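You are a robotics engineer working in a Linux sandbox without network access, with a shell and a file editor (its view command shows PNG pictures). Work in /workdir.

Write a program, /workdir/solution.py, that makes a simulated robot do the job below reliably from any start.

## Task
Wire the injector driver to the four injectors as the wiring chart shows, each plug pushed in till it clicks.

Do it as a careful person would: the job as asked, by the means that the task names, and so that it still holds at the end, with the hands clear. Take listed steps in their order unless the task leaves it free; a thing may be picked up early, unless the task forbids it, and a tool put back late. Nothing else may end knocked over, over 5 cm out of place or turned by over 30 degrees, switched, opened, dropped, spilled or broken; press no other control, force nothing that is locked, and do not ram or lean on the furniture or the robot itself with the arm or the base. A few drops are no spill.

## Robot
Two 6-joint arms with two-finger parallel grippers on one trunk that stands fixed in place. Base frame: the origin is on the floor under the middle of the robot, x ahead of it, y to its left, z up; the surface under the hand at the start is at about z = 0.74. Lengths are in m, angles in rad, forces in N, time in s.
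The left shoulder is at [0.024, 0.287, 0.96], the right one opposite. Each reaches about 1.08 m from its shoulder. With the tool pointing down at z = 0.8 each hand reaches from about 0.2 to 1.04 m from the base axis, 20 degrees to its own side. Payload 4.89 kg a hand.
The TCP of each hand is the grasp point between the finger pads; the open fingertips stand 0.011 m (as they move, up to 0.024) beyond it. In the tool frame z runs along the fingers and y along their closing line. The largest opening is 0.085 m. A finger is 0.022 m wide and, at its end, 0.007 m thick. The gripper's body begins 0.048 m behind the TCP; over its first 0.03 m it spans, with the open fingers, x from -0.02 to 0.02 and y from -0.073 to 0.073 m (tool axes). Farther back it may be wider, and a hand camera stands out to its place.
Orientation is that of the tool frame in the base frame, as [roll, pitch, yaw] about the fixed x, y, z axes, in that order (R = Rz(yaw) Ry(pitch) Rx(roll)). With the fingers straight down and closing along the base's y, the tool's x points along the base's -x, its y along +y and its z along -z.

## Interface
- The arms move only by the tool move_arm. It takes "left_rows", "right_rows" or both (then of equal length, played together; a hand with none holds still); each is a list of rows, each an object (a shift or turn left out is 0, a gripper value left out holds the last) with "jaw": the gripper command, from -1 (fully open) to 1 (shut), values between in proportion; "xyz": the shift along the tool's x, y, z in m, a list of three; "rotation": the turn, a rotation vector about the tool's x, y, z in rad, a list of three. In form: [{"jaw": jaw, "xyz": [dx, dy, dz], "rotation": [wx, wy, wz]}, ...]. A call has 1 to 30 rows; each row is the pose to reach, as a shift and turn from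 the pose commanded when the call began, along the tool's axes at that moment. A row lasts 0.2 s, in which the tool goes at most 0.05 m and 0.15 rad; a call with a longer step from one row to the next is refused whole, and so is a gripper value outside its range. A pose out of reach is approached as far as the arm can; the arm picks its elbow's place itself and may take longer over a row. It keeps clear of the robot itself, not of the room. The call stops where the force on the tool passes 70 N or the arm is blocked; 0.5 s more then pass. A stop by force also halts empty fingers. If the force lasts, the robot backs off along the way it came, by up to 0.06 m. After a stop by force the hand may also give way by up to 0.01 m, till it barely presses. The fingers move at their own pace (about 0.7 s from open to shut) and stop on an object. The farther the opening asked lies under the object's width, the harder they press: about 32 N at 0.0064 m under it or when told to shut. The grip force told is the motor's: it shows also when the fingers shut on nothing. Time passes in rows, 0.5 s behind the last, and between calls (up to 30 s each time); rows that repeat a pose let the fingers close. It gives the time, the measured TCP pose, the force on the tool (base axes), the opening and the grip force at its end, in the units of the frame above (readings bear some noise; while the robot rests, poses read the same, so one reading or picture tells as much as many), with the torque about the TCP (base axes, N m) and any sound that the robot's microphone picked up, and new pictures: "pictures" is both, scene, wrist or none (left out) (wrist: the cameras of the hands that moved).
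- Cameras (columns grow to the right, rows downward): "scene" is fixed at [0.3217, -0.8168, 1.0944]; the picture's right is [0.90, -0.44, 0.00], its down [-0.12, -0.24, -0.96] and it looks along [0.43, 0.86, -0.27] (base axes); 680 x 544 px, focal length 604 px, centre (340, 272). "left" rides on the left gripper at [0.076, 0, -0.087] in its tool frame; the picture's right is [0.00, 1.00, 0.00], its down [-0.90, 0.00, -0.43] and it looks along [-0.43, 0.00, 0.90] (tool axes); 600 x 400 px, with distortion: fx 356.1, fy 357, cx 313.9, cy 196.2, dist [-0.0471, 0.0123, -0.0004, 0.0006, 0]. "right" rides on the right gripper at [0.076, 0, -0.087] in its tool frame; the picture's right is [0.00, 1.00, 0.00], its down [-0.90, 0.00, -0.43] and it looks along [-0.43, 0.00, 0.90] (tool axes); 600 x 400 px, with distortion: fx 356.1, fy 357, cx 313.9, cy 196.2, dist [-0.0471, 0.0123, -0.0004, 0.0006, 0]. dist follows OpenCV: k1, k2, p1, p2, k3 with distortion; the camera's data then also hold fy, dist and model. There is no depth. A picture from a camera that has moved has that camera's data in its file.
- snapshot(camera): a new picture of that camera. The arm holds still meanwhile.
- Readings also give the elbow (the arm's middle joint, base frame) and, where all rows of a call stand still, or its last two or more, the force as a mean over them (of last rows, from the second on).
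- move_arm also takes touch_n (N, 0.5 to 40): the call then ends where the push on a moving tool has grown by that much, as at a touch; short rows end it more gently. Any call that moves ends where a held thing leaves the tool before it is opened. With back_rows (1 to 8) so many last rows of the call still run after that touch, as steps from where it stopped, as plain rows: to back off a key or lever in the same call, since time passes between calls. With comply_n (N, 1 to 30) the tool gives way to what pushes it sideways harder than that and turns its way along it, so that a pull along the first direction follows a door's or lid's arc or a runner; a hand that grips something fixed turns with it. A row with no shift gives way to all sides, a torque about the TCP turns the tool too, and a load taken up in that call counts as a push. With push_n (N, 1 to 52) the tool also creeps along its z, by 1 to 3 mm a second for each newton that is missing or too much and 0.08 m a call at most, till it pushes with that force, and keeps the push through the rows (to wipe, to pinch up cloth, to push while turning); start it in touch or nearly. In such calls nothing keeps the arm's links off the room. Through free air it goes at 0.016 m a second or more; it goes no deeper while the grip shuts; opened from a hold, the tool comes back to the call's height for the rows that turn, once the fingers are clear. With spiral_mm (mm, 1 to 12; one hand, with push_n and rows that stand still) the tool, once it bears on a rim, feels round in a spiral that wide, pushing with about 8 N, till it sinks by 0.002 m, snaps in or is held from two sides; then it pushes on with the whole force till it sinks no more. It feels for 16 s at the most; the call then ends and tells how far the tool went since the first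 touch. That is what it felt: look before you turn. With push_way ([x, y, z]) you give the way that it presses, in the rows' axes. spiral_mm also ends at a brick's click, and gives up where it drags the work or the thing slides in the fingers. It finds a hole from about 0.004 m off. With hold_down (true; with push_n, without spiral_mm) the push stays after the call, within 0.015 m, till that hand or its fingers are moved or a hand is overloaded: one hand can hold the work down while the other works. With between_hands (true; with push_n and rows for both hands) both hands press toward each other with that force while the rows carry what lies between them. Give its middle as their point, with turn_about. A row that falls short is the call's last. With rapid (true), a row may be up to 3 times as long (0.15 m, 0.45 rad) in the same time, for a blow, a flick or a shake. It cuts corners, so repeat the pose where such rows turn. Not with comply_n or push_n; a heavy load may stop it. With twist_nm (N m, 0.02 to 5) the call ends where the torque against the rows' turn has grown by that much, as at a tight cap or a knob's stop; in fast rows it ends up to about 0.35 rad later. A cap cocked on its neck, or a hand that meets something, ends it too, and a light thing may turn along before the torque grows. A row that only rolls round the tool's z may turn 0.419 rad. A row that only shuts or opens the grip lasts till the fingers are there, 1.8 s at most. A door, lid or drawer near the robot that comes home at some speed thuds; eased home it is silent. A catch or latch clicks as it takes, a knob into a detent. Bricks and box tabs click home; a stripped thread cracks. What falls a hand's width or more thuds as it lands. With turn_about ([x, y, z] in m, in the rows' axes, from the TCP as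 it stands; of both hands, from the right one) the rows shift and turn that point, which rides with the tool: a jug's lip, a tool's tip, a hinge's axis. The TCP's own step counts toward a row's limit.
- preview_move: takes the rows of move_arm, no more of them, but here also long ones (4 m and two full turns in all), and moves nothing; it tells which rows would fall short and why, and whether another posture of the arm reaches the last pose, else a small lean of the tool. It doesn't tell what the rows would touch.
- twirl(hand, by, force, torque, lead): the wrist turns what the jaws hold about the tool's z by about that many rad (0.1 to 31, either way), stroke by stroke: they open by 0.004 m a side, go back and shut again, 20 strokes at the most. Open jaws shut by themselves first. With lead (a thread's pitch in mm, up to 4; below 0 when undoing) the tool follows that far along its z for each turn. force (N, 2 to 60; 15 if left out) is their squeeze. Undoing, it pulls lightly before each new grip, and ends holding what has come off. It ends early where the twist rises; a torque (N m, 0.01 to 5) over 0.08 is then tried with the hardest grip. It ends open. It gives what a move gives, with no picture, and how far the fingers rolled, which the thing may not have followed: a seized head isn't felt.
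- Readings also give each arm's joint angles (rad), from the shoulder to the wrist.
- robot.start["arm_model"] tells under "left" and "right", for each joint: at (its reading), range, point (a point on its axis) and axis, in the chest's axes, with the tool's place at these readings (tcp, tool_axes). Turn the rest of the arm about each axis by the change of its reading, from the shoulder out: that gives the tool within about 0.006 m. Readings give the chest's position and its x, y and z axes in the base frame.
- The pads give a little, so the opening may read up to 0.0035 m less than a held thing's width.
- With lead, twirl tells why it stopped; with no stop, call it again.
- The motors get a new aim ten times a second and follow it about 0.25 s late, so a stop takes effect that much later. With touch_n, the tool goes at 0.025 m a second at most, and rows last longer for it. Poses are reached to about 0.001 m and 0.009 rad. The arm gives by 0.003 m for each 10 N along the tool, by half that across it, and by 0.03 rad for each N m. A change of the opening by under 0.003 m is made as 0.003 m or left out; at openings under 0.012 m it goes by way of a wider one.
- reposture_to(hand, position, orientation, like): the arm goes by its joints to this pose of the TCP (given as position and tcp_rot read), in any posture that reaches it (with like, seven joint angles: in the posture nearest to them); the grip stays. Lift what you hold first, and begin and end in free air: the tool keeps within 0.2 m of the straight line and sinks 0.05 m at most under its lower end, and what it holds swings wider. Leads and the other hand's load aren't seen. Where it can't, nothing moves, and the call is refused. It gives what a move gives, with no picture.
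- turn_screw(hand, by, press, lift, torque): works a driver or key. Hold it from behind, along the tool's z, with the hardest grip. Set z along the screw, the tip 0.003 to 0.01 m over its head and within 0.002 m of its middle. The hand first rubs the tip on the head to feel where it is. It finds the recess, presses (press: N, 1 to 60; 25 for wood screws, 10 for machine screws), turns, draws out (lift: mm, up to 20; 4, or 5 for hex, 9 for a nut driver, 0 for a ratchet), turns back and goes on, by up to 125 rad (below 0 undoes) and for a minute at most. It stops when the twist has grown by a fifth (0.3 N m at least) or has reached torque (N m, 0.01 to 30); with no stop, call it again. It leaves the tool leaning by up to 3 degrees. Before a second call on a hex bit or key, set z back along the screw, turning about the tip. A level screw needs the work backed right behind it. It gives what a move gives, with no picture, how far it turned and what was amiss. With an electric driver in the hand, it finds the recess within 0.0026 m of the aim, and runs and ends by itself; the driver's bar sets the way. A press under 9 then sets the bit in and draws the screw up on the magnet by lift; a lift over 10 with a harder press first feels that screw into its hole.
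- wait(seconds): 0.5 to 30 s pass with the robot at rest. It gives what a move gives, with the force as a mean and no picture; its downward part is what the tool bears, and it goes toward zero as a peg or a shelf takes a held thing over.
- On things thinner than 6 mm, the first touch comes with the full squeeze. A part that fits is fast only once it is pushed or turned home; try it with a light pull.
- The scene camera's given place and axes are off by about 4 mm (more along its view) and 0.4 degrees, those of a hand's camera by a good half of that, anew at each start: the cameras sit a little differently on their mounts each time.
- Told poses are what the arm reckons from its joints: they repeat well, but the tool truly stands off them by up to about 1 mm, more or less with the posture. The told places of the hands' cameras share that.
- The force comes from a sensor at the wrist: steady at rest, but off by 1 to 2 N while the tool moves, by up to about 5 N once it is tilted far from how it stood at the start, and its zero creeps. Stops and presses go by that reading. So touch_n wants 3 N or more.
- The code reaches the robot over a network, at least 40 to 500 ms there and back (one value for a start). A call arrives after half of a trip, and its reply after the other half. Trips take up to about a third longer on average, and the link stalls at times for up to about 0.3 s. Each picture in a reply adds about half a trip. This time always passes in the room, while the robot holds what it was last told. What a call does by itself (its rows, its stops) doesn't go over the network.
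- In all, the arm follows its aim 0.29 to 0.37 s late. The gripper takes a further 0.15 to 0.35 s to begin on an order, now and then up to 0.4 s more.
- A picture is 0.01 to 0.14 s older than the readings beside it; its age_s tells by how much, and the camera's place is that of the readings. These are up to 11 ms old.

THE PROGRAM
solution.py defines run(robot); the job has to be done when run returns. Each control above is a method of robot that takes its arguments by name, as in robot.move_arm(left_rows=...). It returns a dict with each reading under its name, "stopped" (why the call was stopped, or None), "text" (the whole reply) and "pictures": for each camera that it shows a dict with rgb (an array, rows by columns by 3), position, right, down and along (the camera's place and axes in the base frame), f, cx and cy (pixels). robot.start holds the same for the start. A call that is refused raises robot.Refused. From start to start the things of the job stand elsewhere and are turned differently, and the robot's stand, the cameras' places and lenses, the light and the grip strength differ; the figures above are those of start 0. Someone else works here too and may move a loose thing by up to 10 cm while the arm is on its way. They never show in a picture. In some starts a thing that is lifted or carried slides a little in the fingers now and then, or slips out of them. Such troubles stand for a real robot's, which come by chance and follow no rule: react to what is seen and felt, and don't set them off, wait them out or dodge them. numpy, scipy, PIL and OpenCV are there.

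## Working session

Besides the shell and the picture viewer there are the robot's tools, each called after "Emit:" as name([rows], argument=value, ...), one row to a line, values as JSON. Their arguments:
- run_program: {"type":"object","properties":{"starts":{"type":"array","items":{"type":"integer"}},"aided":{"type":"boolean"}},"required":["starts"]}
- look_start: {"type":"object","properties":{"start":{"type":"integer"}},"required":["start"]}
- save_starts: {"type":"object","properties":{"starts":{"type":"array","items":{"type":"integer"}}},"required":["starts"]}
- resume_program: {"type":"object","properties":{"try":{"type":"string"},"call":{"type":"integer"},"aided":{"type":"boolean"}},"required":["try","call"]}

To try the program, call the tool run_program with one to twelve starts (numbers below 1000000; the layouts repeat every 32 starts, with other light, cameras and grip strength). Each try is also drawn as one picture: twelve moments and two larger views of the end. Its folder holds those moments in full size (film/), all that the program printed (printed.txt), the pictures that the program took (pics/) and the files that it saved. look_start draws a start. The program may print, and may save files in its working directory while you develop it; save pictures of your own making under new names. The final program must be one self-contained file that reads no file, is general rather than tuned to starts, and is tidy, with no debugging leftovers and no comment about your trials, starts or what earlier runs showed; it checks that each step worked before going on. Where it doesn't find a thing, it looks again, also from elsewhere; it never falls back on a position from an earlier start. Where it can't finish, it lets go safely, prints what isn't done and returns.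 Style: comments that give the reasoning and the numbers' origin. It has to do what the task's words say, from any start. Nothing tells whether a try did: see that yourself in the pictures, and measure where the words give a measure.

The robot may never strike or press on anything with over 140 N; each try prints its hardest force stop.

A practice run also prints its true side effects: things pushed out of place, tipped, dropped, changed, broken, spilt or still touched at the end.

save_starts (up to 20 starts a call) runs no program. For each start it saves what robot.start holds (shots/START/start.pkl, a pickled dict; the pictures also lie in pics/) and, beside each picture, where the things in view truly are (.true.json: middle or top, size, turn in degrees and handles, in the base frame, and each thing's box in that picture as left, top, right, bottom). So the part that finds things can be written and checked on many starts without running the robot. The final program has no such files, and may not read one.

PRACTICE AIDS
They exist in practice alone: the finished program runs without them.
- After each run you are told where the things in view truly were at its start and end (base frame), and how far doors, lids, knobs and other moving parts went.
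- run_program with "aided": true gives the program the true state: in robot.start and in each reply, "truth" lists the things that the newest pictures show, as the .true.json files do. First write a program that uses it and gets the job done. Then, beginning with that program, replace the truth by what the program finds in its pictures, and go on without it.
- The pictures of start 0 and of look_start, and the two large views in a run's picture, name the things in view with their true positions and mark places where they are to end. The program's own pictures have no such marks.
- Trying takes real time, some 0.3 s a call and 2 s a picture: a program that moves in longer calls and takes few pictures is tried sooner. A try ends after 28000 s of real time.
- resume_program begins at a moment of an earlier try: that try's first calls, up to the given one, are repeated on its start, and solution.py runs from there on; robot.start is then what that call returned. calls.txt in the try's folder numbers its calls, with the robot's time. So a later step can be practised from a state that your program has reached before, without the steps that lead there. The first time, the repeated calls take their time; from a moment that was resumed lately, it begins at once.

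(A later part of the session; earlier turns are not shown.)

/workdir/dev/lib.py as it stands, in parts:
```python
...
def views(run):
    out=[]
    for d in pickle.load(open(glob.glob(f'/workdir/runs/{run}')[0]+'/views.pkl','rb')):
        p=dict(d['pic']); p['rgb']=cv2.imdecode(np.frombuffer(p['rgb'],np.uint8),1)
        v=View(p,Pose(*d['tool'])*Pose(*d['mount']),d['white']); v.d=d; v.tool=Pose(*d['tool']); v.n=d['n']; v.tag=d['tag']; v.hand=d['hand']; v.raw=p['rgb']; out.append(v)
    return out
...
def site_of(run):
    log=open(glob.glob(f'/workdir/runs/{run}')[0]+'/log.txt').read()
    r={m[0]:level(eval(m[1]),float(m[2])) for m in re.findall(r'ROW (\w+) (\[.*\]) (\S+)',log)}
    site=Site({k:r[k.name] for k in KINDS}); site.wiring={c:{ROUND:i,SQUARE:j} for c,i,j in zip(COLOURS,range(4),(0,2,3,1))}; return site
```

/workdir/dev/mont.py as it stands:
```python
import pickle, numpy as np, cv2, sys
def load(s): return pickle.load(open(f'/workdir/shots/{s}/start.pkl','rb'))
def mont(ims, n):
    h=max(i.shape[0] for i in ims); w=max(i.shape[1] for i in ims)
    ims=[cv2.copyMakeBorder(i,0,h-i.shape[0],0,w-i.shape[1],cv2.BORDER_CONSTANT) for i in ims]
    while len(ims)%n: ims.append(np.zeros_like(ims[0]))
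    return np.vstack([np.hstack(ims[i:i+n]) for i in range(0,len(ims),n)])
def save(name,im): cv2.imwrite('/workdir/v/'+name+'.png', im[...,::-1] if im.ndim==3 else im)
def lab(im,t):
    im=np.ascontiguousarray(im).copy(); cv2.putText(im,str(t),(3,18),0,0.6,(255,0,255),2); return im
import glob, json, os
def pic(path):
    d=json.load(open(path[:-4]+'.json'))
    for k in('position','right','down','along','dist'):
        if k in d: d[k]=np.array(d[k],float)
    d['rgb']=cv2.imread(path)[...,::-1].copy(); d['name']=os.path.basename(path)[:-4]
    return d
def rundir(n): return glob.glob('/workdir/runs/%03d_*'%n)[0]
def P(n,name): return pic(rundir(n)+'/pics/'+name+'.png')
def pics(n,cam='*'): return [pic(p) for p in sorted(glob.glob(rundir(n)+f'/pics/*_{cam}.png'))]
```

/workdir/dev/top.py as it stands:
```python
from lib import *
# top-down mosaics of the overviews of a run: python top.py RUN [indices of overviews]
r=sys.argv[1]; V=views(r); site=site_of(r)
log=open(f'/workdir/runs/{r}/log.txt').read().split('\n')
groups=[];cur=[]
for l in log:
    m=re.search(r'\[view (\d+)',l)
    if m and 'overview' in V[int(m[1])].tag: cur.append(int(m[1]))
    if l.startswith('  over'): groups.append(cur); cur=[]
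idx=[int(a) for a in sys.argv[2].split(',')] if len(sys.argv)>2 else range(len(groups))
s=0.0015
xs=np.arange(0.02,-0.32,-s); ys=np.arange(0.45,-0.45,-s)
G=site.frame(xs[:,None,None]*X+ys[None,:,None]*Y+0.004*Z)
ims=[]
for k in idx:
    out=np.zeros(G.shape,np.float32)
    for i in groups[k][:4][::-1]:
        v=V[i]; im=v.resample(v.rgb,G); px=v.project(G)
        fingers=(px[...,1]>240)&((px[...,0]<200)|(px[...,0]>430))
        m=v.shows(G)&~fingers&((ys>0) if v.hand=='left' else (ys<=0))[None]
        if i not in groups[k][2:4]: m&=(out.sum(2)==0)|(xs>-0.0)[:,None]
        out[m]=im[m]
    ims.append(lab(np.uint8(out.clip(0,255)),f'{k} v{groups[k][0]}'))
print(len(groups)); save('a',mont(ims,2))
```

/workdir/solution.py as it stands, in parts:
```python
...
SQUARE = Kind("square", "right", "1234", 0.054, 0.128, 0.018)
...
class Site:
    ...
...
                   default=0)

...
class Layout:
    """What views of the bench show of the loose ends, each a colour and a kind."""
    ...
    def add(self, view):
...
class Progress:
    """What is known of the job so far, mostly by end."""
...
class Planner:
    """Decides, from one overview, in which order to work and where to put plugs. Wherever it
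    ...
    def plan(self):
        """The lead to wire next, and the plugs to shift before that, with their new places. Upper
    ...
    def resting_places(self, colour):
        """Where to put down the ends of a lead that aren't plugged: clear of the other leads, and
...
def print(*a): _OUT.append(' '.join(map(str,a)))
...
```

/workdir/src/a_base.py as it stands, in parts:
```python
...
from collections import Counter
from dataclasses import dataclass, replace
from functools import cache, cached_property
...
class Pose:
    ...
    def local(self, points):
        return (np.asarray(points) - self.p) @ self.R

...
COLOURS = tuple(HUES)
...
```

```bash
        after all; tells which. A latch that isn't on the near face is on the far one or below."""
        heading = wrap(plug.pose.heading - self.site.frame.heading)
        grips = rolling_grips(heading)
        across = level(plug.pose.p, plug.pose.heading + grips[0].yaw)
        self.make_way(SQUARE, plug.pose.p)
        views = self.arms.look_from({SQUARE.hand: camera_at(across([-0.15, 0, 0.18]), across.heading, 15 * DEG)})
        plug = self.sight_lying(plug, views[SQUARE.hand])
        print("roll", plug.colour, plug.upright, plug.shows_latch)  #DEV
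        if not plug.upright:
            first, last = grips if plug.shows_latch else grips[::-1]
            self.progress.shifted[plug.end] -= 1
            self.shift(plug, first, plug.pose, last)
        return not plug.upright

    def take(self, plugs):
        plugs, grips = dict(plugs), {kind: self.progress.firm_grip(plug) for kind, plug in plugs.items()}
        self.grasp(plugs, grips, 0.0015)
        for kind, plug in plugs.items():        # the closing pads have centred it and squared it up
            place = self.arms.pose(kind.hand).local(plug.pose.p) * [1, 0, 1]
            self.held[kind] = Pose(place, tool_axes(0, grips[kind].pitch).T)

    def unplug(self, plug):
        self.take({plug.kind: plug})
        self.progress.plugged.remove(plug.end)
        self.bring({plug.kind: self.site.seat(*plug.end, NOSE + 0.012)}, 0.003)

    def lost(self, kinds):
        """Those of the held plugs that have left the fingers; they no longer count as held."""
        lost = [kind for kind in kinds if abs(self.arms.opening(kind.hand) - kind.width) > 0.003]
        self.held = {kind: pose for kind, pose in self.held.items() if kind not in lost}
        return lost

    def where(self, kind):
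        return self.arms.pose(kind.hand) * self.held[kind]

    def tools_for(self, goals):
        return {kind.hand: pose * self.held[kind].inverse() for kind, pose in goals.items()}

    def bring(self, goals, step=0.025, **options):
        """Move the held plugs to these poses. With touch_n, tells whether they got there."""
        done = self.arms.move(self.tools_for(goals), step, **options)
        if self.lost(goals):
            raise Setback("a plug slipped out of the fingers")
        if not done and "touch_n" not in options:
            raise Setback("a move was stopped")
        return done

    def carry_both(self, colour):
        """Lift a whole lead and bring its plugs before their rows. It is held nearly taut, so that
        it doesn't sweep the bench, and goes out from under the wired leads and back over them."""
        frame, wired = self.site.frame, self.progress.wired

        def taut(ends, height, span=TAUT):
            middle, way = (ends[ROUND] + ends[SQUARE]) / 2, unit(ends[ROUND] - ends[SQUARE])
            return {kind: frame * level([*(middle + SIDE[kind] * way * span / 2), height],
                                        np.arctan2(*SIDE[kind] * way[::-1])) for kind in KINDS}

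        here = {kind: np.minimum(frame.local(self.where(kind).p)[:2], [-0.09, 1]) for kind in KINDS}
        out = {kind: np.array([min(-0.12, self.site.front_of(wired) - 0.04), SIDE[kind]]) for kind in KINDS}
        inward = 0.003 * unit(self.where(SQUARE).p - self.where(ROUND).p)
        self.bring({kind: self.where(kind).moved(0.03 * Z + SIDE[kind] * inward) for kind in KINDS}, 0.015)
        guard = {"touch_n": SNAG} if self.progress.plugged else {}
        if not all(self.bring(goals, **guard) for goals in (taut(here, 0.07), taut(out, 0.07), taut(out, 0.17))):
            # It is wound round a wired lead. That does no harm once it has slack.
            print("snag")  #DEV
            self.bring(taut({kind: np.array([-0.14, SIDE[kind]]) for kind in KINDS}, 0.17, TAUT - 0.1), 0.015)
        aside = frame.local(self.site.socket(colour, SQUARE).p)[1]
        self.bring({SQUARE: frame * level([-0.08, aside, 0.17], 0),
                    ROUND: frame * level([-0.08, aside + HANDS_APART + 0.04, 0.15], 0)})

    def carry_one(self, colour, kind):
        """Lift the loose end of a half wired lead, toward its other end so as not to pull on that."""
        here = self.where(kind)
        inward = unit((self.site.seat(colour, MATE[kind], 0.1).p - here.p) * [1, 1, 0])
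        self.bring({kind: here.moved(0.03 * Z + 0.004 * inward)}, 0.015)
        self.bring({kind: here.moved(max(kind.height + 0.04, 0.12) * Z + 0.02 * inward)})

    def line_up(self, colour, kind, gripped):
        """Sight the held plug and its socket in one picture; gives the plug's pose when home."""
        view, tool = self.arms.look(kind.hand), self.arms.pose(kind.hand)
        spread = np.array([0.002, 0.0003, 0.0004, 0.01, 0.03, 0.01])
        plug = fit_plug(view, colour, kind, tool * gripped, spread, (10, 5, 3, 2))
        print("  held", colour, kind.name, round(plug.quality, 2), (gripped.step_to(tool.inverse() * plug.pose) * 1e3).round(1), plug.shows_latch, "was", (gripped.p * 1e3).round(1).tolist(), "grip", self.arms.reply[kind.hand + "_grasp_force"])  #DEV
        if plug.quality < 0.38 or np.linalg.norm(plug.pose.p - tool(gripped.p)) > 0.003:
            raise Setback("a plug has slid in the fingers")
        self.held[kind] = tool.inverse() * plug.pose
        socket = self.site.socket(colour, kind)
        pixel, score = match_socket(view, kind, socket, half=0.0065)
        seen = socket.local(view.on_plane(pixel, socket.p, socket.R[:, 0])[0])
        print("  socket", colour, kind.name, round(score, 2), (seen * 1e3).round(1))  #DEV
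        # This steep view tells the socket's height no better than the survey did.
        return self.site.seat(colour, kind) * Pose(seen * [0, 1, 0.5] * (score > 0.9))

    def push_home(self, kind, seat):
        """Push the plug in till it clicks, and try it with a light pull; tells whether it holds.
        The arm gives 0.3 mm a newton, so each step adds 7 N at most. A plug clicks at 10 to 15 N
        and comes out again at 9 N; one that resists with its nose still out is on the rim."""
        arms, hand = self.arms, kind.hand
        arms.settle(self.tools_for({kind: seat * Pose(-(NOSE + 0.004) * X)}), 0.0007)
        idle, arms.heard = arms.force(hand), ""

        def push_at(ahead):
            self.bring({kind: seat * Pose(ahead * X)}, 0.003, rest=2)
            return (idle - arms.force(hand)) @ seat.R[:, 0]

        for ahead in np.arange(-0.007, 0.014, 0.002):
            push, out = push_at(ahead), -seat.local(self.where(kind).p)[0]
            if "snap" in arms.heard or push > (12 if out > 0.0065 else 24):
                break
        print("  in", (seat.step_to(self.where(kind)) * 1e3).round(1), "%.0f" % push, arms.heard)  #DEV
        if "snap" not in arms.heard:
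            return False
        for back in np.arange(0.0008, 0.005, 0.0006):
            pull = -push_at(-out - back)
            print("  tug %.1f %.1f" % (back * 1e3, pull))  #DEV
            if pull > 2:
                return "pop" not in arms.heard
        return False

    def insert(self, colour, kind):
        site, gripped = self.site, self.held[kind]
        self.bring({kind: site.seat(colour, kind, 0.06).moved(0.04 * Z)})      # over the other plugs
        seat = site.seat(colour, kind)
        for aside, up in SEARCH:
            self.bring({kind: seat * Pose(-(NOSE + 0.012) * X)}, 0.01, rest=2)
            seat = self.line_up(colour, kind, gripped) * Pose([0, aside, up])
            if self.push_home(kind, seat):
                break
        else:
            raise Setback("the plug didn't click")
        self.arms.hold({kind.hand: kind.width + 0.012})
        del self.held[kind]
        self.progress.plugged.add((colour, kind))
        self.withdraw([kind])

    def wire(self, colour, plugs):
        self.take(plugs)
        if len(plugs) == 2:
            self.carry_both(colour)
        else:
            self.carry_one(colour, *plugs)
        for kind in KINDS:
            if kind in plugs:
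                self.insert(colour, kind)

    def pay_out(self, kind, down):
        """Raise a lead by one end till it hangs free, and lay it straight across the bench. The
        hand comes down on an arc round the other end, so that the lead is never pushed. High up
        it tilts toward its own side, which spares its reach."""
        def on_arc(angle):
            place = down(TAUT * np.array([np.cos(angle) - 1, 0, 0.92 * np.sin(angle)]))
            return Pose(place, down.R @ turn(0.6 * angle * Y)) * self.held[kind].inverse()

        top = on_arc(72 * DEG)
        self.make_way(kind, top.p)
        rise = self.arms.aim[kind.hand]
        rise = rise.moved(max(self.site.bench + TRAVEL - rise.p[2], 0) * Z)
        if self.arms.move({kind.hand: [rise, top.moved(0.2 * down.R[:, 0]), top]}, touch_n=SNAG + 2):
            self.arms.move({kind.hand: [on_arc(angle * DEG) for angle in range(60, 0, -12)]}, 0.02)

    def let_go(self, places):
        """Put down what is held at these places (by kind), and take the hands away."""
        arms, frame = self.arms, self.site.frame
        self.lost(self.held)
        free = [kind for kind in KINDS if kind not in self.held]
        if free:
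            arms.hold({kind.hand: max(0.028, arms.opening(kind.hand) + 0.008) for kind in free})
            self.withdraw(free)
        if not self.held:
            return
        for kind in self.held:
            near = 0.04 + frame.local(self.where(kind).p)[0]
            if near > 0:        # straight out of the socket, then up over the other plugs
                out = arms.aim[kind.hand].moved(-near * frame.R[:, 0])
                arms.move({kind.hand: [out, out.moved(frame.R @ [-0.04, 0, 0.05])]}, 0.01)
        if len(self.held) < len(places):
            kind, = self.held
            self.pay_out(kind, places[kind])
        # A plug that has slid may hang lower than thought, so the last of the way goes by touch.
        down = self.tools_for({kind: places[kind].moved(0.002 * Z) for kind in self.held})
        arms.move({hand: [pose.moved(max(arms.aim[hand].p[2] - pose.p[2], 0.03) * Z), pose.moved(0.025 * Z)]
                   for hand, pose in down.items()}, 0.02)
        for hand, pose in down.items():
            arms.move({hand: pose}, touch_n=SNAG)
        arms.hold(dict.fromkeys(down, 0.028))
        self.withdraw(self.held)
        self.held = {}


EOF
cat > p_job.py <<'EOF'
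# ---------------------------------------------------------------- the job

MOST_STEPS, MOST_SETBACKS, MOST_SHIFTS = 60, 18, 6      # some four times what a tangle takes


class Job:
    def __init__(self, robot):
        self.arms, self.progress = Arms(robot), Progress()
        self.site = self.handler = self.planner = self.colour = None

    def prepare(self):
        self.site = site = survey(self.arms)
        self.handler = Handler(self.arms, site, self.progress)
        self.handler.withdraw(KINDS)
        for colour, kind in ENDS:
            # As upright as reaches, with 15 mm to spare and room to lift the fingers off the plug.
            socket = site.socket(colour, kind)
            for lean in np.arange(0, 31, 5) * DEG:
                if self.arms.reaches(kind.hand, [Pose(socket(0.05 * Z), tool_axes(socket.heading, lean))]):
                    break
            self.progress.lean[colour, kind] = lean
        print("  pitch", [round(p / DEG) for p in self.progress.lean.values()])  #DEV

    def let_go(self):
        if self.planner:
            self.handler.let_go(self.planner.resting_places(self.colour))

    def next_step(self, seated):
        """Look the bench over and do one thing: shift a plug, roll one over, or wire a lead."""
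        progress, handler = self.progress, self.handler
        layout = overview(self.arms, self.site, set(ENDS) - progress.plugged)
        progress.over = layout.over + Counter({pair: 0.6 * count for pair, count in progress.over.items()})
        self.planner = planner = Planner(self.site, layout, progress)
        self.colour, shifts = colour, _ = planner.plan()
        plugs = dict(layout.plugs[colour])
        for plug, place in shifts:
            grips = planner.shifting_grips(plug)
            if grips and progress.shifted[plug.end] < MOST_SHIFTS:
                return handler.shift(plug, grips[0], place)
            if plug.colour == colour and (plug.end in progress.balked or not planner.has_room(plug, plug.pose)):
                del plugs[plug.kind]
        loose = [kind for kind in KINDS if (colour, kind) not in progress.plugged]
        if len(plugs) == len(loose):
            if all(plug.upright for plug in plugs.values()) or not handler.roll_over(plugs[SQUARE]):
                handler.wire(colour, plugs)
            return

        # One end is out of sight or out of the hand's reach: lay the lead out anew by the other.
        print("FETCH", colour, [k.name for k in plugs])  #DEV
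        progress.balked -= {(colour, kind) for kind in KINDS}
        if plugs:
            handler.take(plugs)
        elif len(loose) == 1:
            handler.unplug(seated[colour, MATE[loose[0]]])
        else:
            raise Setback("neither end of the lead can be taken")
        self.let_go()

    def work(self):
        self.prepare()
        progress = self.progress
        for _ in range(MOST_STEPS):
            seated = inspect(self.arms, self.site, progress.plugged) if progress.plugged else {}
            progress.plugged = set(seated)
            proud = [plug for plug in seated.values() if not self.site.is_home(plug)]
            if len(seated) == len(ENDS) and not proud or progress.setbacks.total() >= MOST_SETBACKS:
                progress.plugged -= {plug.end for plug in proud}
                break
            try:
                if proud:
                    print("RESEAT", proud[0].colour, proud[0].kind.name)  #DEV
                    self.colour = proud[0].colour
                    self.handler.unplug(proud[0])
                    self.handler.insert(*proud[0].end)
                else:
                    self.next_step(seated)
            except Setback as setback:
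                print(f"Once more with the {self.colour} lead: {setback}.")
                progress.setbacks[self.colour] += 1
                self.let_go()


def run(robot):
    job = Job(robot)
    for stage in (job.work, job.let_go):
        try:
            stage()
        except (Setback, robot.Refused) as trouble:
            print(f"Can't go on: {trouble}.")
    undone = [f"{colour} {kind.name}" for colour, kind in ENDS if (colour, kind) not in job.progress.plugged]
    print(f"Not plugged in: {', '.join(undone)}." if undone else "All eight plugs have clicked and are home.")
EOF
cd ../dev; cat > /tmp/e.py <<'EOF'
from ed import F
f=F('b_sockets.py')
f.rep("KINDS = (SQUARE, ROUND)\n",'''KINDS = (SQUARE, ROUND)
MATE = {ROUND: SQUARE, SQUARE: ROUND}
SIDE = {ROUND: 1, SQUARE: -1}                       # the driver stands to the left of the injectors
ENDS = list(itertools.product(COLOURS, KINDS))      # an end of a lead is its colour and its kind
''')
f=F('e_site.py')
f.rep("PAD_HALF, PAD","""TAUT = LEAD_LENGTH - 0.01   # the same with its kinks left in
TETHER = 0.86 * LEAD_LENGTH     # how far a plugged lead reaches after its bend at the socket
FRONT = -0.24               # the bench's edge is 0.29 before the sockets; plugs are put no nearer it
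HANDS_APART = 0.3           # two cameras and two wrists have to fit between the hands
PAD_HALF, PAD""") if False else f.rep("PAD_HALF, PAD_THICKNESS = ","""TAUT = LEAD_LENGTH - 0.01   # the same with its kinks left in
TETHER = 0.44               # how far a plugged lead reaches after its bend at the socket
FRONT = -0.24               # the bench's edge is 0.29 before the sockets; plugs are put no nearer it
HANDS_APART = 0.3           # two cameras and two wrists have to fit between the hands
PAD_HALF, PAD_THICKNESS = """)
f.rep('''    def socket(self, colour, kind):''','''    def viewpoint(self, place, pitch):
        return camera_at(self.frame(place), self.frame.heading, pitch * DEG)

    def socket(self, colour, kind):''')
f.rep('''    def plug_boxes(self''','''    def is_home(self, plug):
        """Within 2 mm, twice the error of a sighting."""
        return self.seat(*plug.end).local(plug.pose.p)[0] > -0.002

    def plug_boxes(self''')
f.rep('''    def outside_bows(self''','''    def front_of(self, colours):
        """How far the bows of these leads come forward, as the frame's x."""
        return min((((self.bows[colour] - self.frame.p[:2]) @ self.frame.R[:2, 0]).min() for colour in colours),
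                   default=0)

    def outside_bows(self''')
f=F('f_layout.py')
f.rep('''                if any(np.linalg.norm(view.on_plane(view.project(place), seat) - seat) < 0.015 for seat in seats):
                    continue
''','''                x, y, _ = self.site.frame.local(place)
                if not (-0.32 < x < 0 and abs(y) < 0.56) or any(
                        np.linalg.norm(view.on_plane(view.project(place), seat) - seat) < 0.015 for seat in seats):
                    continue        # not on the open bench, or only seen against it from a socket
''')
f.rep('''        """Which spot is which end: by the fit of its outline, and by whether it shows a latch."""''',
'''        """Which spot is which end: by the fit of its outline, and by whether it shows a latch. On
        its side a square plug looks much like a round one; then the side of the bench decides."""''')
f.rep("    @staticmethod\n    def tell_apart(spots, kinds):","    def tell_apart(self, spots, kinds):")
f.rep('''            return 2 - best(spot, kind).misfit + 0.1 * len(spot) + 0.3 * (latch if kind is SQUARE else 1 - latch)
''','''            plug = best(spot, kind)
            return (2 - plug.misfit + 0.1 * len(spot) + 0.3 * (latch if kind is SQUARE else 1 - latch)
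                    + SIDE[kind] * self.site.frame.local(plug.pose.p)[1].clip(-0.15, 0.15))
''')
f=F('m_motion.py')
f.rep('''    def hold(self, opening):''','''    def settle(self, goals, within):
        """Go to these poses in free air, and work off what the readings show to be left."""
        for _ in range(4):
            self.move(goals, 0.015, rest=2)
            goals = {hand: goal for hand, goal in goals.items() if abs(self.pose(hand).p - goal.p).max() > within}
            if not goals:
                break
            for hand in goals:      # not all of it, since part of the error is play in the joints
                self.aim[hand] = self.aim[hand].nudged(0.7 * self.aim[hand].step_to(self.pose(hand)))

    def hold(self, opening):''')
f.t=f.t.rstrip('\n')+'''

    def within_reach(self, hand, pose):
        """The pose, or one that looks at the same spot more aslant, which spares the arm's reach."""
        spot = Pose((pose * NOMINAL_MOUNT)(0.25 * Z), pose.R)
        for lean in np.arange(0, 25, 6) * DEG:
            leaning = spot * Pose(R=turn(-lean * Y)) * spot.inverse() * pose
            if self.reaches(hand, [leaning]):
                break
        return leaning

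    def look_from(self, goals):
        self.move({hand: self.within_reach(hand, pose) for hand, pose in goals.items()},
                  rest=1, opening=dict.fromkeys(goals, FULL_OPEN))
        return {hand: self.look(hand) for hand in goals}


'''; f.w()
f=F('hooks.py')
f.rep("import pickle as _pk, inspect as _insp, time as _time","import pickle as _pk, time as _time, importlib as _il\n_insp=_il.import_module('inspect')")
f.rep("_insp.stack(0)[2:6]","_insp.stack(0)[2:7]")
f.rep("Arms.look=_look;","_re0=Arms.reaches\ndef _re(self,*a):\n    _C[0]+=1; return _re0(self,*a)\nArms.reaches=_re\nArms.look=_look;")
EOF
python - < /tmp/e.py; cd ..; cat > build.sh <<'EOF'
#!/bin/bash
cd /workdir/src
if [ "$1" = final ]; then cat [a-r]_*.py | grep -v '#DEV$' > ../solution.py; else cat [a-r]_*.py $1 hooks.py > ../solution.py; fi
python -m py_compile ../solution.py
EOF
./build.sh; python --version; python -m pyflakes solution.py 2>&1 | head
```

```text
Python 3.13.15
python3.13: No module named pyflakes
```

Emit:
run_program(starts=[11,12,17,29])

```text
start 11: the program crashed; ended at 0 s after 0 calls; force stops 0; side effects: none; picture: runs/016_start11/film.png
truly, at the start (base frame, m): red injector lead middle [0.734, 0.09, 0.744]; red round plug middle [0.784, 0.342, 0.748], turned -7.0 degrees; red square plug middle [0.679, -0.161, 0.748], turned 170.0 degrees; yellow injector lead middle [0.611, 0.049, 0.743]; yellow round plug middle [0.626, 0.306, 0.748], turned -3.0 degrees; yellow square plug middle [0.596, -0.207, 0.748], turned 177.0 degrees; green injector lead middle [0.728, -0.015, 0.745]; green round plug middle [0.752, 0.24, 0.749], turned -5.0 degrees; green square plug middle [0.704, -0.27, 0.748], turned 171.0 degrees; blue injector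 lead middle [0.678, 0.01, 0.743]; blue round plug middle [0.696, 0.267, 0.748], turned -4.0 degrees; blue square plug middle [0.66, -0.246, 0.748], turned 176.0 degrees
truly, at the end (base frame, m): red injector lead middle [0.734, 0.09, 0.744]; red round plug middle [0.784, 0.342, 0.748], turned -7.0 degrees; red square plug middle [0.679, -0.161, 0.748], turned 170.0 degrees; yellow injector lead middle [0.611, 0.049, 0.743]; yellow round plug middle [0.626, 0.306, 0.748], turned -3.0 degrees; yellow square plug middle [0.596, -0.207, 0.748], turned 177.0 degrees; green injector lead middle [0.728, -0.015, 0.745]; green round plug middle [0.752, 0.24, 0.749], turned -5.0 degrees; green square plug middle [0.704, -0.27, 0.748], turned 171.0 degrees; blue injector lead middle [0.678, 0.01, 0.743]; blue round plug middle [0.696, 0.267, 0.748], turned -4.0 degrees; blue square plug middle [0.66, -0.246, 0.748], turned 176.0 degrees
Traceback (most recent call last):
  File "solution.py", line 840, in <module>
    class Progress:
  File "solution.py", line 842, in Progress
    lean: dict = field(default_factory=dict)            # the tool's pitch that reaches the socket
                 ^^^^^
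NameError: name 'field' is not defined

start 12: the program crashed; ended at 0 s after 0 calls; force stops 0; side effects: none; picture: runs/016_start12/film.png
truly, at the start (base frame, m): red injector lead middle [0.768, 0.048, 0.743]; red round plug middle [0.76, 0.298, 0.748], turned -7.0 degrees; red square plug middle [0.708, -0.178, 0.748], turned 138.0 degrees; yellow injector lead middle [0.724, -0.111, 0.743]; yellow round plug middle [0.816, 0.075, 0.748], turned -68.0 degrees; yellow square plug middle [0.729, -0.353, 0.748], turned 169.0 degrees; green injector lead middle [0.805, 0.005, 0.743]; green round plug middle [0.822, 0.262, 0.748], turned -4.0 degrees; green square plug middle [0.787, -0.251, 0.748], turned 176.0 degrees; blue injector lead middle [0.635, 0.074, 0.743]; blue round plug middle [0.654, 0.33, 0.748], turned -4.0 degrees; blue square plug middle [0.617, -0.183, 0.748], turned 176.0 degrees
truly, at the end (base frame, m): red injector lead middle [0.768, 0.048, 0.743]; red round plug middle [0.76, 0.298, 0.748], turned -7.0 degrees; red square plug middle [0.708, -0.178, 0.748], turned 138.0 degrees; yellow injector lead middle [0.724, -0.111, 0.743]; yellow round plug middle [0.816, 0.075, 0.748], turned -68.0 degrees; yellow square plug middle [0.729, -0.353, 0.748], turned 169.0 degrees; green injector lead middle [0.805, 0.005, 0.743]; green round plug middle [0.822, 0.262, 0.748], turned -4.0 degrees; green square plug middle [0.787, -0.251, 0.748], turned 176.0 degrees; blue injector lead middle [0.635, 0.074, 0.743]; blue round plug middle [0.654, 0.33, 0.748], turned -4.0 degrees; blue square plug middle [0.617, -0.183, 0.748], turned 176.0 degrees
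Traceback (most recent call last):
  File "solution.py", line 840, in <module>
    class Progress:
  File "solution.py", line 842, in Progress
    lean: dict = field(default_factory=dict)            # the tool's pitch that reaches the socket
                 ^^^^^
NameError: name 'field' is not defined

start 17: the program crashed; ended at 0 s after 0 calls; force stops 0; side effects: none; picture: runs/016_start17/film.png
truly, at the start (base frame, m): red injector lead middle [0.538, 0.009, 0.745]; red round plug middle [0.488, 0.261, 0.748], turned 97.0 degrees; red square plug middle [0.599, -0.242, 0.749], turned 122.0 degrees; yellow injector lead middle [0.547, -0.15, 0.744]; yellow round plug middle [0.489, 0.1, 0.748], turned 12.0 degrees; yellow square plug middle [0.614, -0.398, 0.748], turned -164.0 degrees; green injector lead middle [0.68, -0.067, 0.743]; green round plug middle [0.686, 0.191, 0.748], turned -1.0 degrees; green square plug middle [0.673, -0.324, 0.748], turned 179.0 degrees; blue injector lead middle [0.573, -0.092, 0.743]; blue round plug middle [0.56, 0.163, 0.748], turned 0.0 degrees; blue square plug middle [0.566, -0.344, 0.748], turned -178.0 degrees; yellow inlet cap middle [0.633, 0.515, 0.749], turned -90.0 degrees
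truly, at the end (base frame, m): red injector lead middle [0.538, 0.009, 0.745]; red round plug middle [0.488, 0.261, 0.748], turned 97.0 degrees; red square plug middle [0.599, -0.242, 0.749], turned 122.0 degrees; yellow injector lead middle [0.547, -0.15, 0.744]; yellow round plug middle [0.489, 0.1, 0.748], turned 12.0 degrees; yellow square plug middle [0.614, -0.398, 0.748], turned -164.0 degrees; green injector lead middle [0.68, -0.067, 0.743]; green round plug middle [0.686, 0.191, 0.748], turned -1.0 degrees; green square plug middle [0.673, -0.324, 0.748], turned 179.0 degrees; blue injector lead middle [0.573, -0.092, 0.743]; blue round plug middle [0.56, 0.163, 0.748], turned 0.0 degrees; blue square plug middle [0.566, -0.344, 0.748], turned -178.0 degrees; yellow inlet cap middle [0.633, 0.515, 0.749], turned -90.0 degrees
Traceback (most recent call last):
  File "solution.py", line 840, in <module>
    class Progress:
  File "solution.py", line 842, in Progress
    lean: dict = field(default_factory=dict)            # the tool's pitch that reaches the socket
                 ^^^^^
NameError: name 'field' is not defined

start 29: the program crashed; ended at 0 s after 0 calls; force stops 0; side effects: none; picture: runs/016_start29/film.png
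truly, at the start (base frame, m): red injector lead middle [0.758, 0.014, 0.743]; red round plug middle [0.752, 0.271, 0.748], turned 1.0 degrees; red square plug middle [0.764, -0.243, 0.748], turned -179.0 degrees; yellow injector lead middle [0.726, -0.169, 0.747]; yellow round plug middle [0.776, 0.083, 0.748], turned 33.0 degrees; yellow square plug middle [0.668, -0.419, 0.749], turned -84.0 degrees; green injector lead middle [0.811, -0.095, 0.743]; green round plug middle [0.79, 0.162, 0.748], turned 5.0 degrees; green square plug middle [0.832, -0.351, 0.748], turned -175.0 degrees; blue injector lead middle [0.72, -0.085, 0.743]; blue round plug middle [0.704, 0.167, 0.748], turned -7.0 degrees; blue square plug middle [0.751, -0.337, 0.748], turned 179.0 degrees; yellow inlet cap middle [0.783, 0.515, 0.749], turned -90.0 degrees
truly, at the end (base frame, m): red injector lead middle [0.758, 0.014, 0.743]; red round plug middle [0.752, 0.271, 0.748], turned 1.0 degrees; red square plug middle [0.764, -0.243, 0.748], turned -179.0 degrees; yellow injector lead middle [0.726, -0.169, 0.747]; yellow round plug middle [0.776, 0.083, 0.748], turned 33.0 degrees; yellow square plug middle [0.668, -0.419, 0.749], turned -84.0 degrees; green injector lead middle [0.811, -0.095, 0.743]; green round plug middle [0.79, 0.162, 0.748], turned 5.0 degrees; green square plug middle [0.832, -0.351, 0.748], turned -175.0 degrees; blue injector lead middle [0.72, -0.085, 0.743]; blue round plug middle [0.704, 0.167, 0.748], turned -7.0 degrees; blue square plug middle [0.751, -0.337, 0.748], turned 179.0 degrees; yellow inlet cap middle [0.783, 0.515, 0.749], turned -90.0 degrees
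Traceback (most recent call last):
  File "solution.py", line 840, in <module>
    class Progress:
  File "solution.py", line 842, in Progress
    lean: dict = field(default_factory=dict)            # the tool's pitch that reaches the socket
                 ^^^^^
NameError: name 'field' is not defined
```

```bash
cd /workdir; sed -i 's/from dataclasses import dataclass, replace/from dataclasses import dataclass, field, replace/' src/a_base.py; cat > dev/lint.py <<'EOF'
import dis,builtins,runpy,types,re
src=open('/workdir/solution.py').read(); g=runpy.run_path('/workdir/solution.py')
used=set();attrs=set()
def walk(c):
    for i in dis.get_instructions(c):
        if i.opname in('LOAD_GLOBAL','LOAD_NAME'):
            used.add(i.argval)
            if i.opname=='LOAD_GLOBAL' and i.argval not in g and not hasattr(builtins,i.argval): print('UNDEFINED',i.argval,c.co_name)
        if i.opname in('LOAD_ATTR','LOAD_METHOD'): attrs.add(i.argval)
    for k in c.co_consts:
        if isinstance(k,types.CodeType): walk(k)
walk(compile(src,'s','exec'))
un=[n for n in g if n not in used and not n.startswith('_') and n!='run']+[m for m in re.findall(r'^    def (\w+)\(self',src,re.M) if m not in attrs and not m.startswith('_')]
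if un: print('unused',un)
L=[i+1 for i,l in enumerate(src.split('DEV HOOKS')[0].split('\n')) if len(l)>120 and '#DEV' not in l]
if L: print('long',L)
EOF
sed -i 's/python -m py_compile ..\/solution.py/python ..\/dev\/lint.py/' build.sh; ./build.sh; cd dev; cat > t13.py <<'EOF'
from lib import *
for r,i0 in [('014_start11',9),('014_start12',9),('014_start8',9)]:
    V=views(r); S=site_of(r); L=Layout(S,set(ENDS))
    for v in V[i0:i0+4]: L.add(v)
    P=Progress(); P.lean=dict.fromkeys(ENDS,0.); P.over=L.over; t=time.time()
    pl=Planner(S,L,P); c,sh=pl.plan(); print('%.1f'%(time.time()-t),[(p.colour,p.kind.name,(S.frame.local(q.p)*1e3).round().tolist()) for p,q in sh])
    print({k.name:S.frame.local(p.p).round(3) for k,p in pl.resting_places(c).items()}); P.plugged={(c,SQUARE)}
    print({k.name:S.frame.local(p.p).round(3) for k,p in pl.resting_places(c).items()},[round(S.front_of([c]),3) for c in COLOURS])
EOF
python t13.py
```

```text
long [569, 673]
  order ('green', 'red', 'yellow', 'blue') 0.85 2
0.4 [('green', 'round', [-80.0, 260.0, 8.0]), ('red', 'square', [-180.0, -170.0, 8.0])]
{'square': array([-0.24 , -0.248,  0.008]), 'round': array([-0.24 ,  0.258,  0.008])}
{'round': array([-0.24 ,  0.072,  0.008])} [np.float64(-0.189), np.float64(-0.161), np.float64(-0.157), np.float64(-0.225)]
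  order ('yellow', 'green', 'red', 'blue') 0.48 2
0.7 [('yellow', 'round', [-80.0, 170.0, 8.0]), ('green', 'square', [-80.0, -290.0, 8.0])]
{'square': array([-0.24 , -0.218,  0.008]), 'round': array([-0.24 ,  0.288,  0.008])}
{'round': array([-0.17 ,  0.213,  0.008])} [np.float64(-0.189), np.float64(-0.161), np.float64(-0.157), np.float64(-0.225)]
  order ('red', 'green', 'yellow', 'blue') 0.43 2
0.5 [('red', 'square', [-110.0, -200.0, 8.0]), ('blue', 'round', [-180.0, 200.0, 8.0])]
{'square': array([-0.22 , -0.243,  0.008]), 'round': array([-0.22 ,  0.263,  0.008])}
{'round': array([-0.22 ,  0.273,  0.008])} [np.float64(-0.189), np.float64(-0.161), np.float64(-0.157), np.float64(-0.225)]
```

Emit:
run_program(starts=[11,12,17,29])

```text
start 11: the program ran to its end; ended at 512 s after 401 calls; force stops 0; side effects: none; picture: runs/017_start11/film.png
truly, at the start (base frame, m): red injector lead middle [0.734, 0.09, 0.744]; red round plug middle [0.784, 0.342, 0.748], turned -7.0 degrees; red square plug middle [0.679, -0.161, 0.748], turned 170.0 degrees; yellow injector lead middle [0.611, 0.049, 0.743]; yellow round plug middle [0.626, 0.306, 0.748], turned -3.0 degrees; yellow square plug middle [0.596, -0.207, 0.748], turned 177.0 degrees; green injector lead middle [0.728, -0.015, 0.745]; green round plug middle [0.752, 0.24, 0.749], turned -5.0 degrees; green square plug middle [0.704, -0.27, 0.748], turned 171.0 degrees; blue injector lead middle [0.678, 0.01, 0.743]; blue round plug middle [0.696, 0.267, 0.748], turned -4.0 degrees; blue square plug middle [0.66, -0.246, 0.748], turned 176.0 degrees
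truly, at the end (base frame, m): red injector lead middle [0.699, 0.056, 0.783]; red round plug middle [0.8, 0.202, 0.785], turned -90.0 degrees; red square plug middle [0.801, -0.079, 0.868], turned -90.0 degrees; yellow injector lead middle [0.707, -0.02, 0.794]; yellow round plug middle [0.8, 0.154, 0.785], turned -90.0 degrees; yellow square plug middle [0.799, -0.186, 0.868], turned -92.0 degrees; green injector lead middle [0.713, -0.066, 0.807]; green round plug middle [0.801, 0.105, 0.785], turned -89.0 degrees; blue injector lead middle [0.68, -0.045, 0.788]; blue round plug middle [0.8, 0.058, 0.785], turned -89.0 degrees; blue square plug middle [0.8, -0.133, 0.868], turned -90.0 degrees; yellow inlet cap middle [0.733, 0.565, 0.749], turned -90.0 degrees; small drive hub middle [0.755, -0.615, 0.759], turned -90.0 degrees; brass restrictor middle [0.808, 0.589, 0.757], turned -90.0 degrees; red outlet cap middle [0.675, 0.62, 0.752], turned -90.0 degrees; large pilot ring middle [0.845, -0.615, 0.751], turned -90.0 degrees
All eight plugs have clicked and are home. | cpu 27

start 12: the program ran to its end; ended at 2284 s after 1901 calls; force stops 0; side effects: none; picture: runs/017_start12/film.png
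truly, at the start (base frame, m): red injector lead middle [0.768, 0.048, 0.743]; red round plug middle [0.76, 0.298, 0.748], turned -7.0 degrees; red square plug middle [0.708, -0.178, 0.748], turned 138.0 degrees; yellow injector lead middle [0.724, -0.111, 0.743]; yellow round plug middle [0.816, 0.075, 0.748], turned -68.0 degrees; yellow square plug middle [0.729, -0.353, 0.748], turned 169.0 degrees; green injector lead middle [0.805, 0.005, 0.743]; green round plug middle [0.822, 0.262, 0.748], turned -4.0 degrees; green square plug middle [0.787, -0.251, 0.748], turned 176.0 degrees; blue injector lead middle [0.635, 0.074, 0.743]; blue round plug middle [0.654, 0.33, 0.748], turned -4.0 degrees; blue square plug middle [0.617, -0.183, 0.748], turned 176.0 degrees
truly, at the end (base frame, m): red injector lead middle [0.684, -0.062, 0.752]; red round plug middle [0.643, 0.169, 0.748], turned 150.0 degrees; red square plug middle [0.633, -0.291, 0.749], turned -65.0 degrees; yellow injector lead middle [0.761, -0.031, 0.788]; yellow round plug middle [0.851, 0.153, 0.785], turned -88.0 degrees; yellow square plug middle [0.851, -0.187, 0.867], turned -91.0 degrees; green injector lead middle [0.761, -0.074, 0.79]; green round plug middle [0.851, 0.106, 0.785], turned -89.0 degrees; green square plug middle [0.851, -0.241, 0.868], turned -90.0 degrees; blue injector lead middle [0.729, -0.046, 0.789]; blue round plug middle [0.851, 0.058, 0.785], turned -90.0 degrees; blue square plug middle [0.851, -0.133, 0.868], turned -90.0 degrees; yellow inlet cap middle [0.783, 0.565, 0.749], turned -90.0 degrees; small drive hub middle [0.805, -0.615, 0.759], turned -90.0 degrees; brass restrictor middle [0.858, 0.589, 0.757], turned -90.0 degrees; large pilot ring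 middle [0.895, -0.615, 0.751], turned -90.0 degrees
Not plugged in: red square, red round. | cpu 103

start 17: the program ran to its end; ended at 528 s after 355 calls; force stops 0; side effects: none; picture: runs/017_start17/film.png
truly, at the start (base frame, m): red injector lead middle [0.538, 0.009, 0.745]; red round plug middle [0.488, 0.261, 0.748], turned 97.0 degrees; red square plug middle [0.599, -0.242, 0.749], turned 122.0 degrees; yellow injector lead middle [0.547, -0.15, 0.744]; yellow round plug middle [0.489, 0.1, 0.748], turned 12.0 degrees; yellow square plug middle [0.614, -0.398, 0.748], turned -164.0 degrees; green injector lead middle [0.68, -0.067, 0.743]; green round plug middle [0.686, 0.191, 0.748], turned -1.0 degrees; green square plug middle [0.673, -0.324, 0.748], turned 179.0 degrees; blue injector lead middle [0.573, -0.092, 0.743]; blue round plug middle [0.56, 0.163, 0.748], turned 0.0 degrees; blue square plug middle [0.566, -0.344, 0.748], turned -178.0 degrees; yellow inlet cap middle [0.633, 0.515, 0.749], turned -90.0 degrees
truly, at the end (base frame, m): red injector lead middle [0.595, 0.008, 0.785]; red round plug middle [0.7, 0.152, 0.785], turned -89.0 degrees; red square plug middle [0.7, -0.129, 0.868], turned -90.0 degrees; yellow injector lead middle [0.603, -0.066, 0.8]; yellow round plug middle [0.701, 0.104, 0.785], turned -89.0 degrees; yellow square plug middle [0.7, -0.237, 0.868], turned -91.0 degrees; green injector lead middle [0.608, -0.125, 0.795]; green round plug middle [0.701, 0.056, 0.785], turned -89.0 degrees; green square plug middle [0.701, -0.291, 0.868], turned -90.0 degrees; blue injector lead middle [0.577, -0.092, 0.793]; blue round plug middle [0.7, 0.008, 0.785], turned -89.0 degrees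; blue square plug middle [0.7, -0.183, 0.868], turned -90.0 degrees; yellow inlet cap middle [0.633, 0.515, 0.749], turned -90.0 degrees; small drive hub middle [0.655, -0.665, 0.759], turned -90.0 degrees; brass restrictor middle [0.708, 0.539, 0.757], turned -90.0 degrees; red outlet cap middle [0.575, 0.57, 0.752], turned -90.0 degrees
All eight plugs have clicked and are home. | cpu 29

start 29: the program ran to its end; ended at 495 s after 420 calls; force stops 0; side effects: none; picture: runs/017_start29/film.png
truly, at the start (base frame, m): red injector lead middle [0.758, 0.014, 0.743]; red round plug middle [0.752, 0.271, 0.748], turned 1.0 degrees; red square plug middle [0.764, -0.243, 0.748], turned -179.0 degrees; yellow injector lead middle [0.726, -0.169, 0.747]; yellow round plug middle [0.776, 0.083, 0.748], turned 33.0 degrees; yellow square plug middle [0.668, -0.419, 0.749], turned -84.0 degrees; green injector lead middle [0.811, -0.095, 0.743]; green round plug middle [0.79, 0.162, 0.748], turned 5.0 degrees; green square plug middle [0.832, -0.351, 0.748], turned -175.0 degrees; blue injector lead middle [0.72, -0.085, 0.743]; blue round plug middle [0.704, 0.167, 0.748], turned -7.0 degrees; blue square plug middle [0.751, -0.337, 0.748], turned 179.0 degrees; yellow inlet cap middle [0.783, 0.515, 0.749], turned -90.0 degrees
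truly, at the end (base frame, m): red injector lead middle [0.745, 0.009, 0.785]; red round plug middle [0.85, 0.152, 0.785], turned -90.0 degrees; red square plug middle [0.85, -0.129, 0.868], turned -90.0 degrees; yellow injector lead middle [0.756, -0.068, 0.794]; yellow round plug middle [0.85, 0.104, 0.785], turned -90.0 degrees; yellow square plug middle [0.85, -0.237, 0.868], turned -91.0 degrees; green injector lead middle [0.758, -0.124, 0.795]; green round plug middle [0.851, 0.056, 0.785], turned -90.0 degrees; green square plug middle [0.851, -0.291, 0.868], turned -91.0 degrees; blue injector lead middle [0.73, -0.093, 0.788]; blue round plug middle [0.851, 0.008, 0.785], turned -90.0 degrees; blue square plug middle [0.851, -0.183, 0.868], turned -90.0 degrees; yellow inlet cap middle [0.783, 0.515, 0.749], turned -90.0 degrees; small drive hub middle [0.805, -0.665, 0.759], turned -90.0 degrees; brass restrictor middle [0.858, 0.539, 0.757], turned -90.0 degrees; red outlet cap middle [0.725, 0.57, 0.752], turned -90.0 degrees
All eight plugs have clicked and are home. | cpu 31
```

```bash
cd /workdir; cat > dev/sm.sh <<'EOF'
#!/bin/bash
for d in $(ls -dv /workdir/runs/$1_start*); do echo "== $(basename $d) $(grep -o 'grip [0-9.]*' $d/log.txt | head -1) misses $(grep '^  in ' $d/log.txt | grep -vc snap) snaps $(grep -c 'heard: snap$' $d/log.txt | awk '{print $1/2}')"; grep '^[a-zA-Z]\|!! [^h]\|heard: [^s]' $d/log.txt | grep -v '^All eight' | sed 's/|.*!!/!!/; s/the force on the tool changed by as much.*/touch/; s/; the commanded.*//; s/approached as far as the arm can//; s/ pitch 10 back 0//; s/Once more with the/SETBACK/' | tr -s ' ' | cut -c1-120 | head -${2:-12}; done
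EOF
dev/sm.sh 017 20
```

```text
== 017_start11 grip 28.6 misses 0 snaps 8
drag green round yaw -90 [-63. 262.] to [-80. 260.]
drag red square yaw 90 [-136. -142.] to [-180. -170.]
SETBACK green lead: another lead lies against the plug.
drag green round yaw -90 [-83. 227.] to [-90. 245.]
 #248 t296 reach !! stopped in row 1 (right hand): touch
SETBACK red lead: something is in the fingers' way.
drag red square yaw 90 [-183. -230.] to [-200. -230.]
== 017_start12 grip 28.7 misses 0 snaps 6
drag yellow round yaw 0 pitch 0 back 26 [-47. 95.] to [-80. 170.]
drag green square yaw 90 [ -77. -233.] to [ -80. -290.]
drag green round yaw -90 pitch 18 back 0 [-45. 224.] to [-80. 215.]
drag red square yaw 90 [-161. -197.] to [-240. -185.]
FETCH red ['round']
drag red square yaw 90 [-100. -215.] to [-210. -275.]
roll red False True
drag red square yaw 90 pitch 40 back 0 [-207. -253.] to [-207. -253.]
roll red False True
drag red square yaw 90 pitch 40 back 0 [-210. -250.] to [-210. -250.]
roll red False True
drag red square yaw 90 pitch 40 back 0 [-213. -247.] to [-213. -247.]
roll red False True
drag red square yaw 90 pitch 40 back 0 [-213. -246.] to [-213. -246.]
roll red False True
drag red square yaw 90 pitch 40 back 0 [-214. -245.] to [-214. -245.]
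roll red False True
drag red square yaw 90 pitch 40 back 0 [-214. -245.] to [-214. -245.]
roll red False True
drag red square yaw 90 pitch 40 back 0 [-214. -245.] to [-214. -245.]
== 017_start17 grip 25.8 misses 0 snaps 8
drag red square yaw 90 [-116. -174.] to [-190. -170.]
drag green round yaw -90 [-28. 261.] to [-80. 260.]
roll red False False
drag red square yaw 90 pitch -40 back 0 [-189. -172.] to [-189. -172.]
drag green square yaw 90 [ -42. -255.] to [ -80. -275.]
== 017_start29 grip 25.9 misses 0 snaps 8
drag red square yaw 90 [ -99. -175.] to [-140. -230.]
drag yellow round yaw -90 [-88. 154.] to [-80. 170.]
roll yellow False False
drag yellow square yaw 90 pitch -40 back 0 [-192. -334.] to [-192. -334.]
SETBACK yellow lead: another lead lies against the plug.
drag yellow round yaw -90 [-91. 172.] to [-80. 185.]
drag red square yaw 90 [-140. -231.] to [-160. -230.]
```

```bash
cd /workdir/dev; python top.py 017_start12 3,4,5,6,7,8,9,10,11,12; grep 'order\|  over' ../runs/017_start12/log.txt | head -20 | tr -d "'" | paste - - | tr -s ' '; grep -A9 'pitch 40' ../runs/017_start12/log.txt | head -10 | tail -7 | tr -s ' ' | cut -c1-110; grep '^[a-zA-Z]' ../runs/017_start12/log.txt | cut -c1-20 | sort | uniq -c
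```

```text
60
 over {yr: 4, yg: 1}	 order (yellow, green, red, blue) 0.47 2
 over {ry: 2, yr: 3}	 order (yellow, green, red, blue) 0.79 1
 over {ry: 2, yr: 3}	 order (yellow, green, red, blue) 0.89 0
 over {}	 order (blue, green, red) 0.28 0
 over {}	 order (green, red) 0.28 2
 over {}	 order (green, red) 0.13 1
 over {}	 order (green, red) 0.0 0
 over {}	 order (red,) 0.0 0
 over {}	 order (red,) 0.19 1
 over {}	 order (red,) 0.0 0
 #392 [view 90 right reach]
 hover red square 0.66 [-1.0000e-01 2.3000e+00 1.7000e+00 1.5676e+03 5.0800e+01 3.6700e+01] False
 crowd 0.00
 #393 t538 settle | r [628.3 -254.9 793.5] e[-0.2 -0.4 0.1] a7 F[0.5 -0.5 0.2] w34.1
 #394 t540 reach | r [642.5 -262.9 774.6] e[0.3 0.1 0.4] a8 F[-0.3 -0.3 0.5] w34.1
 #395 t542 grasp | r [642.5 -262.9 774.9] e[0.3 0.1 0.7] a6 F[-0.2 -0.6 0.9] w26.4
 #396 t546 shift | r [674.4 -284.3 790.0] e[0.1 -0.0 0.4] a4 F[-0.8 -0.2 -0.8] w26.4
      1 FETCH red ['round']
      1 Not plugged in: red 
      1 drag green round yaw
      1 drag green square ya
     53 drag red square yaw 
      1 drag yellow round ya
     50 roll red False True
```

View /workdir/v/a.png

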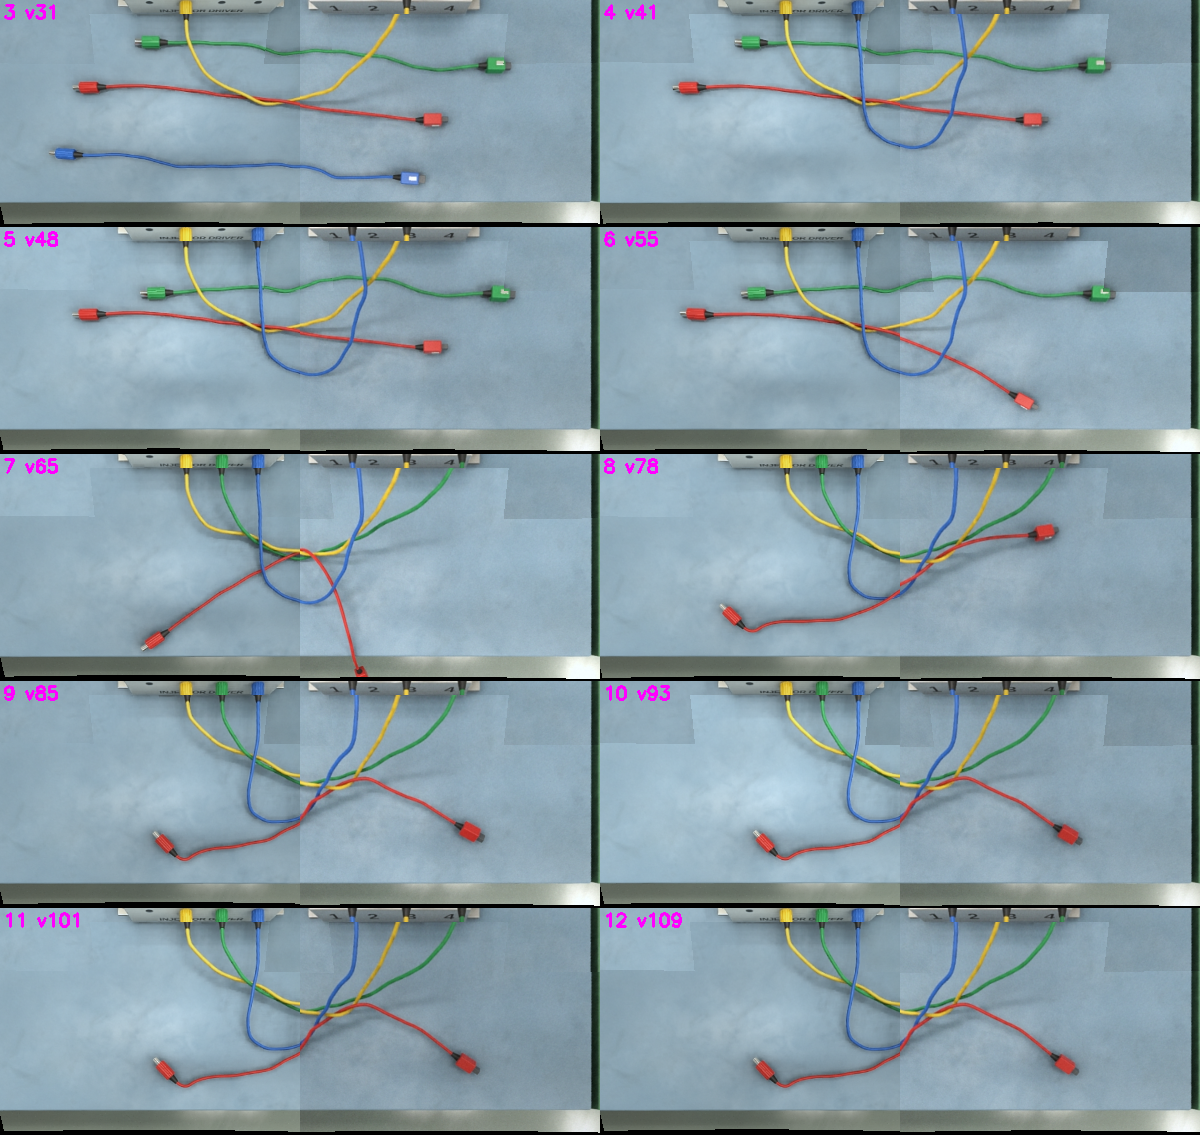

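```bash
cd /workdir/dev; cat > /tmp/a.py <<'EOF'
from lib import *
V=views('017_start12')
ims=[lab(cv2.resize(V[i].raw[90:290,170:450],None,fx=1.3,fy=1.3),f'{i}') for i in (89,90,98)]
f=sorted(glob.glob('/workdir/runs/017_start12/film/*')); print([x.split('/')[-1] for x in f])
im=cv2.imread(f[7])[...,::-1]; print(im.shape)
save('a',mont(ims,3)); save('b',im)
EOF
python - < /tmp/a.py
```

```text
['00_0s.png', '01_44s.png', '02_119s.png', '03_188s.png', '04_367s.png', '05_581s.png', '06_797s.png', '07_981s.png', '08_1345s.png', '09_1655s.png', '10_2143s.png', '11_2284s.png']
(400, 640, 3)
```

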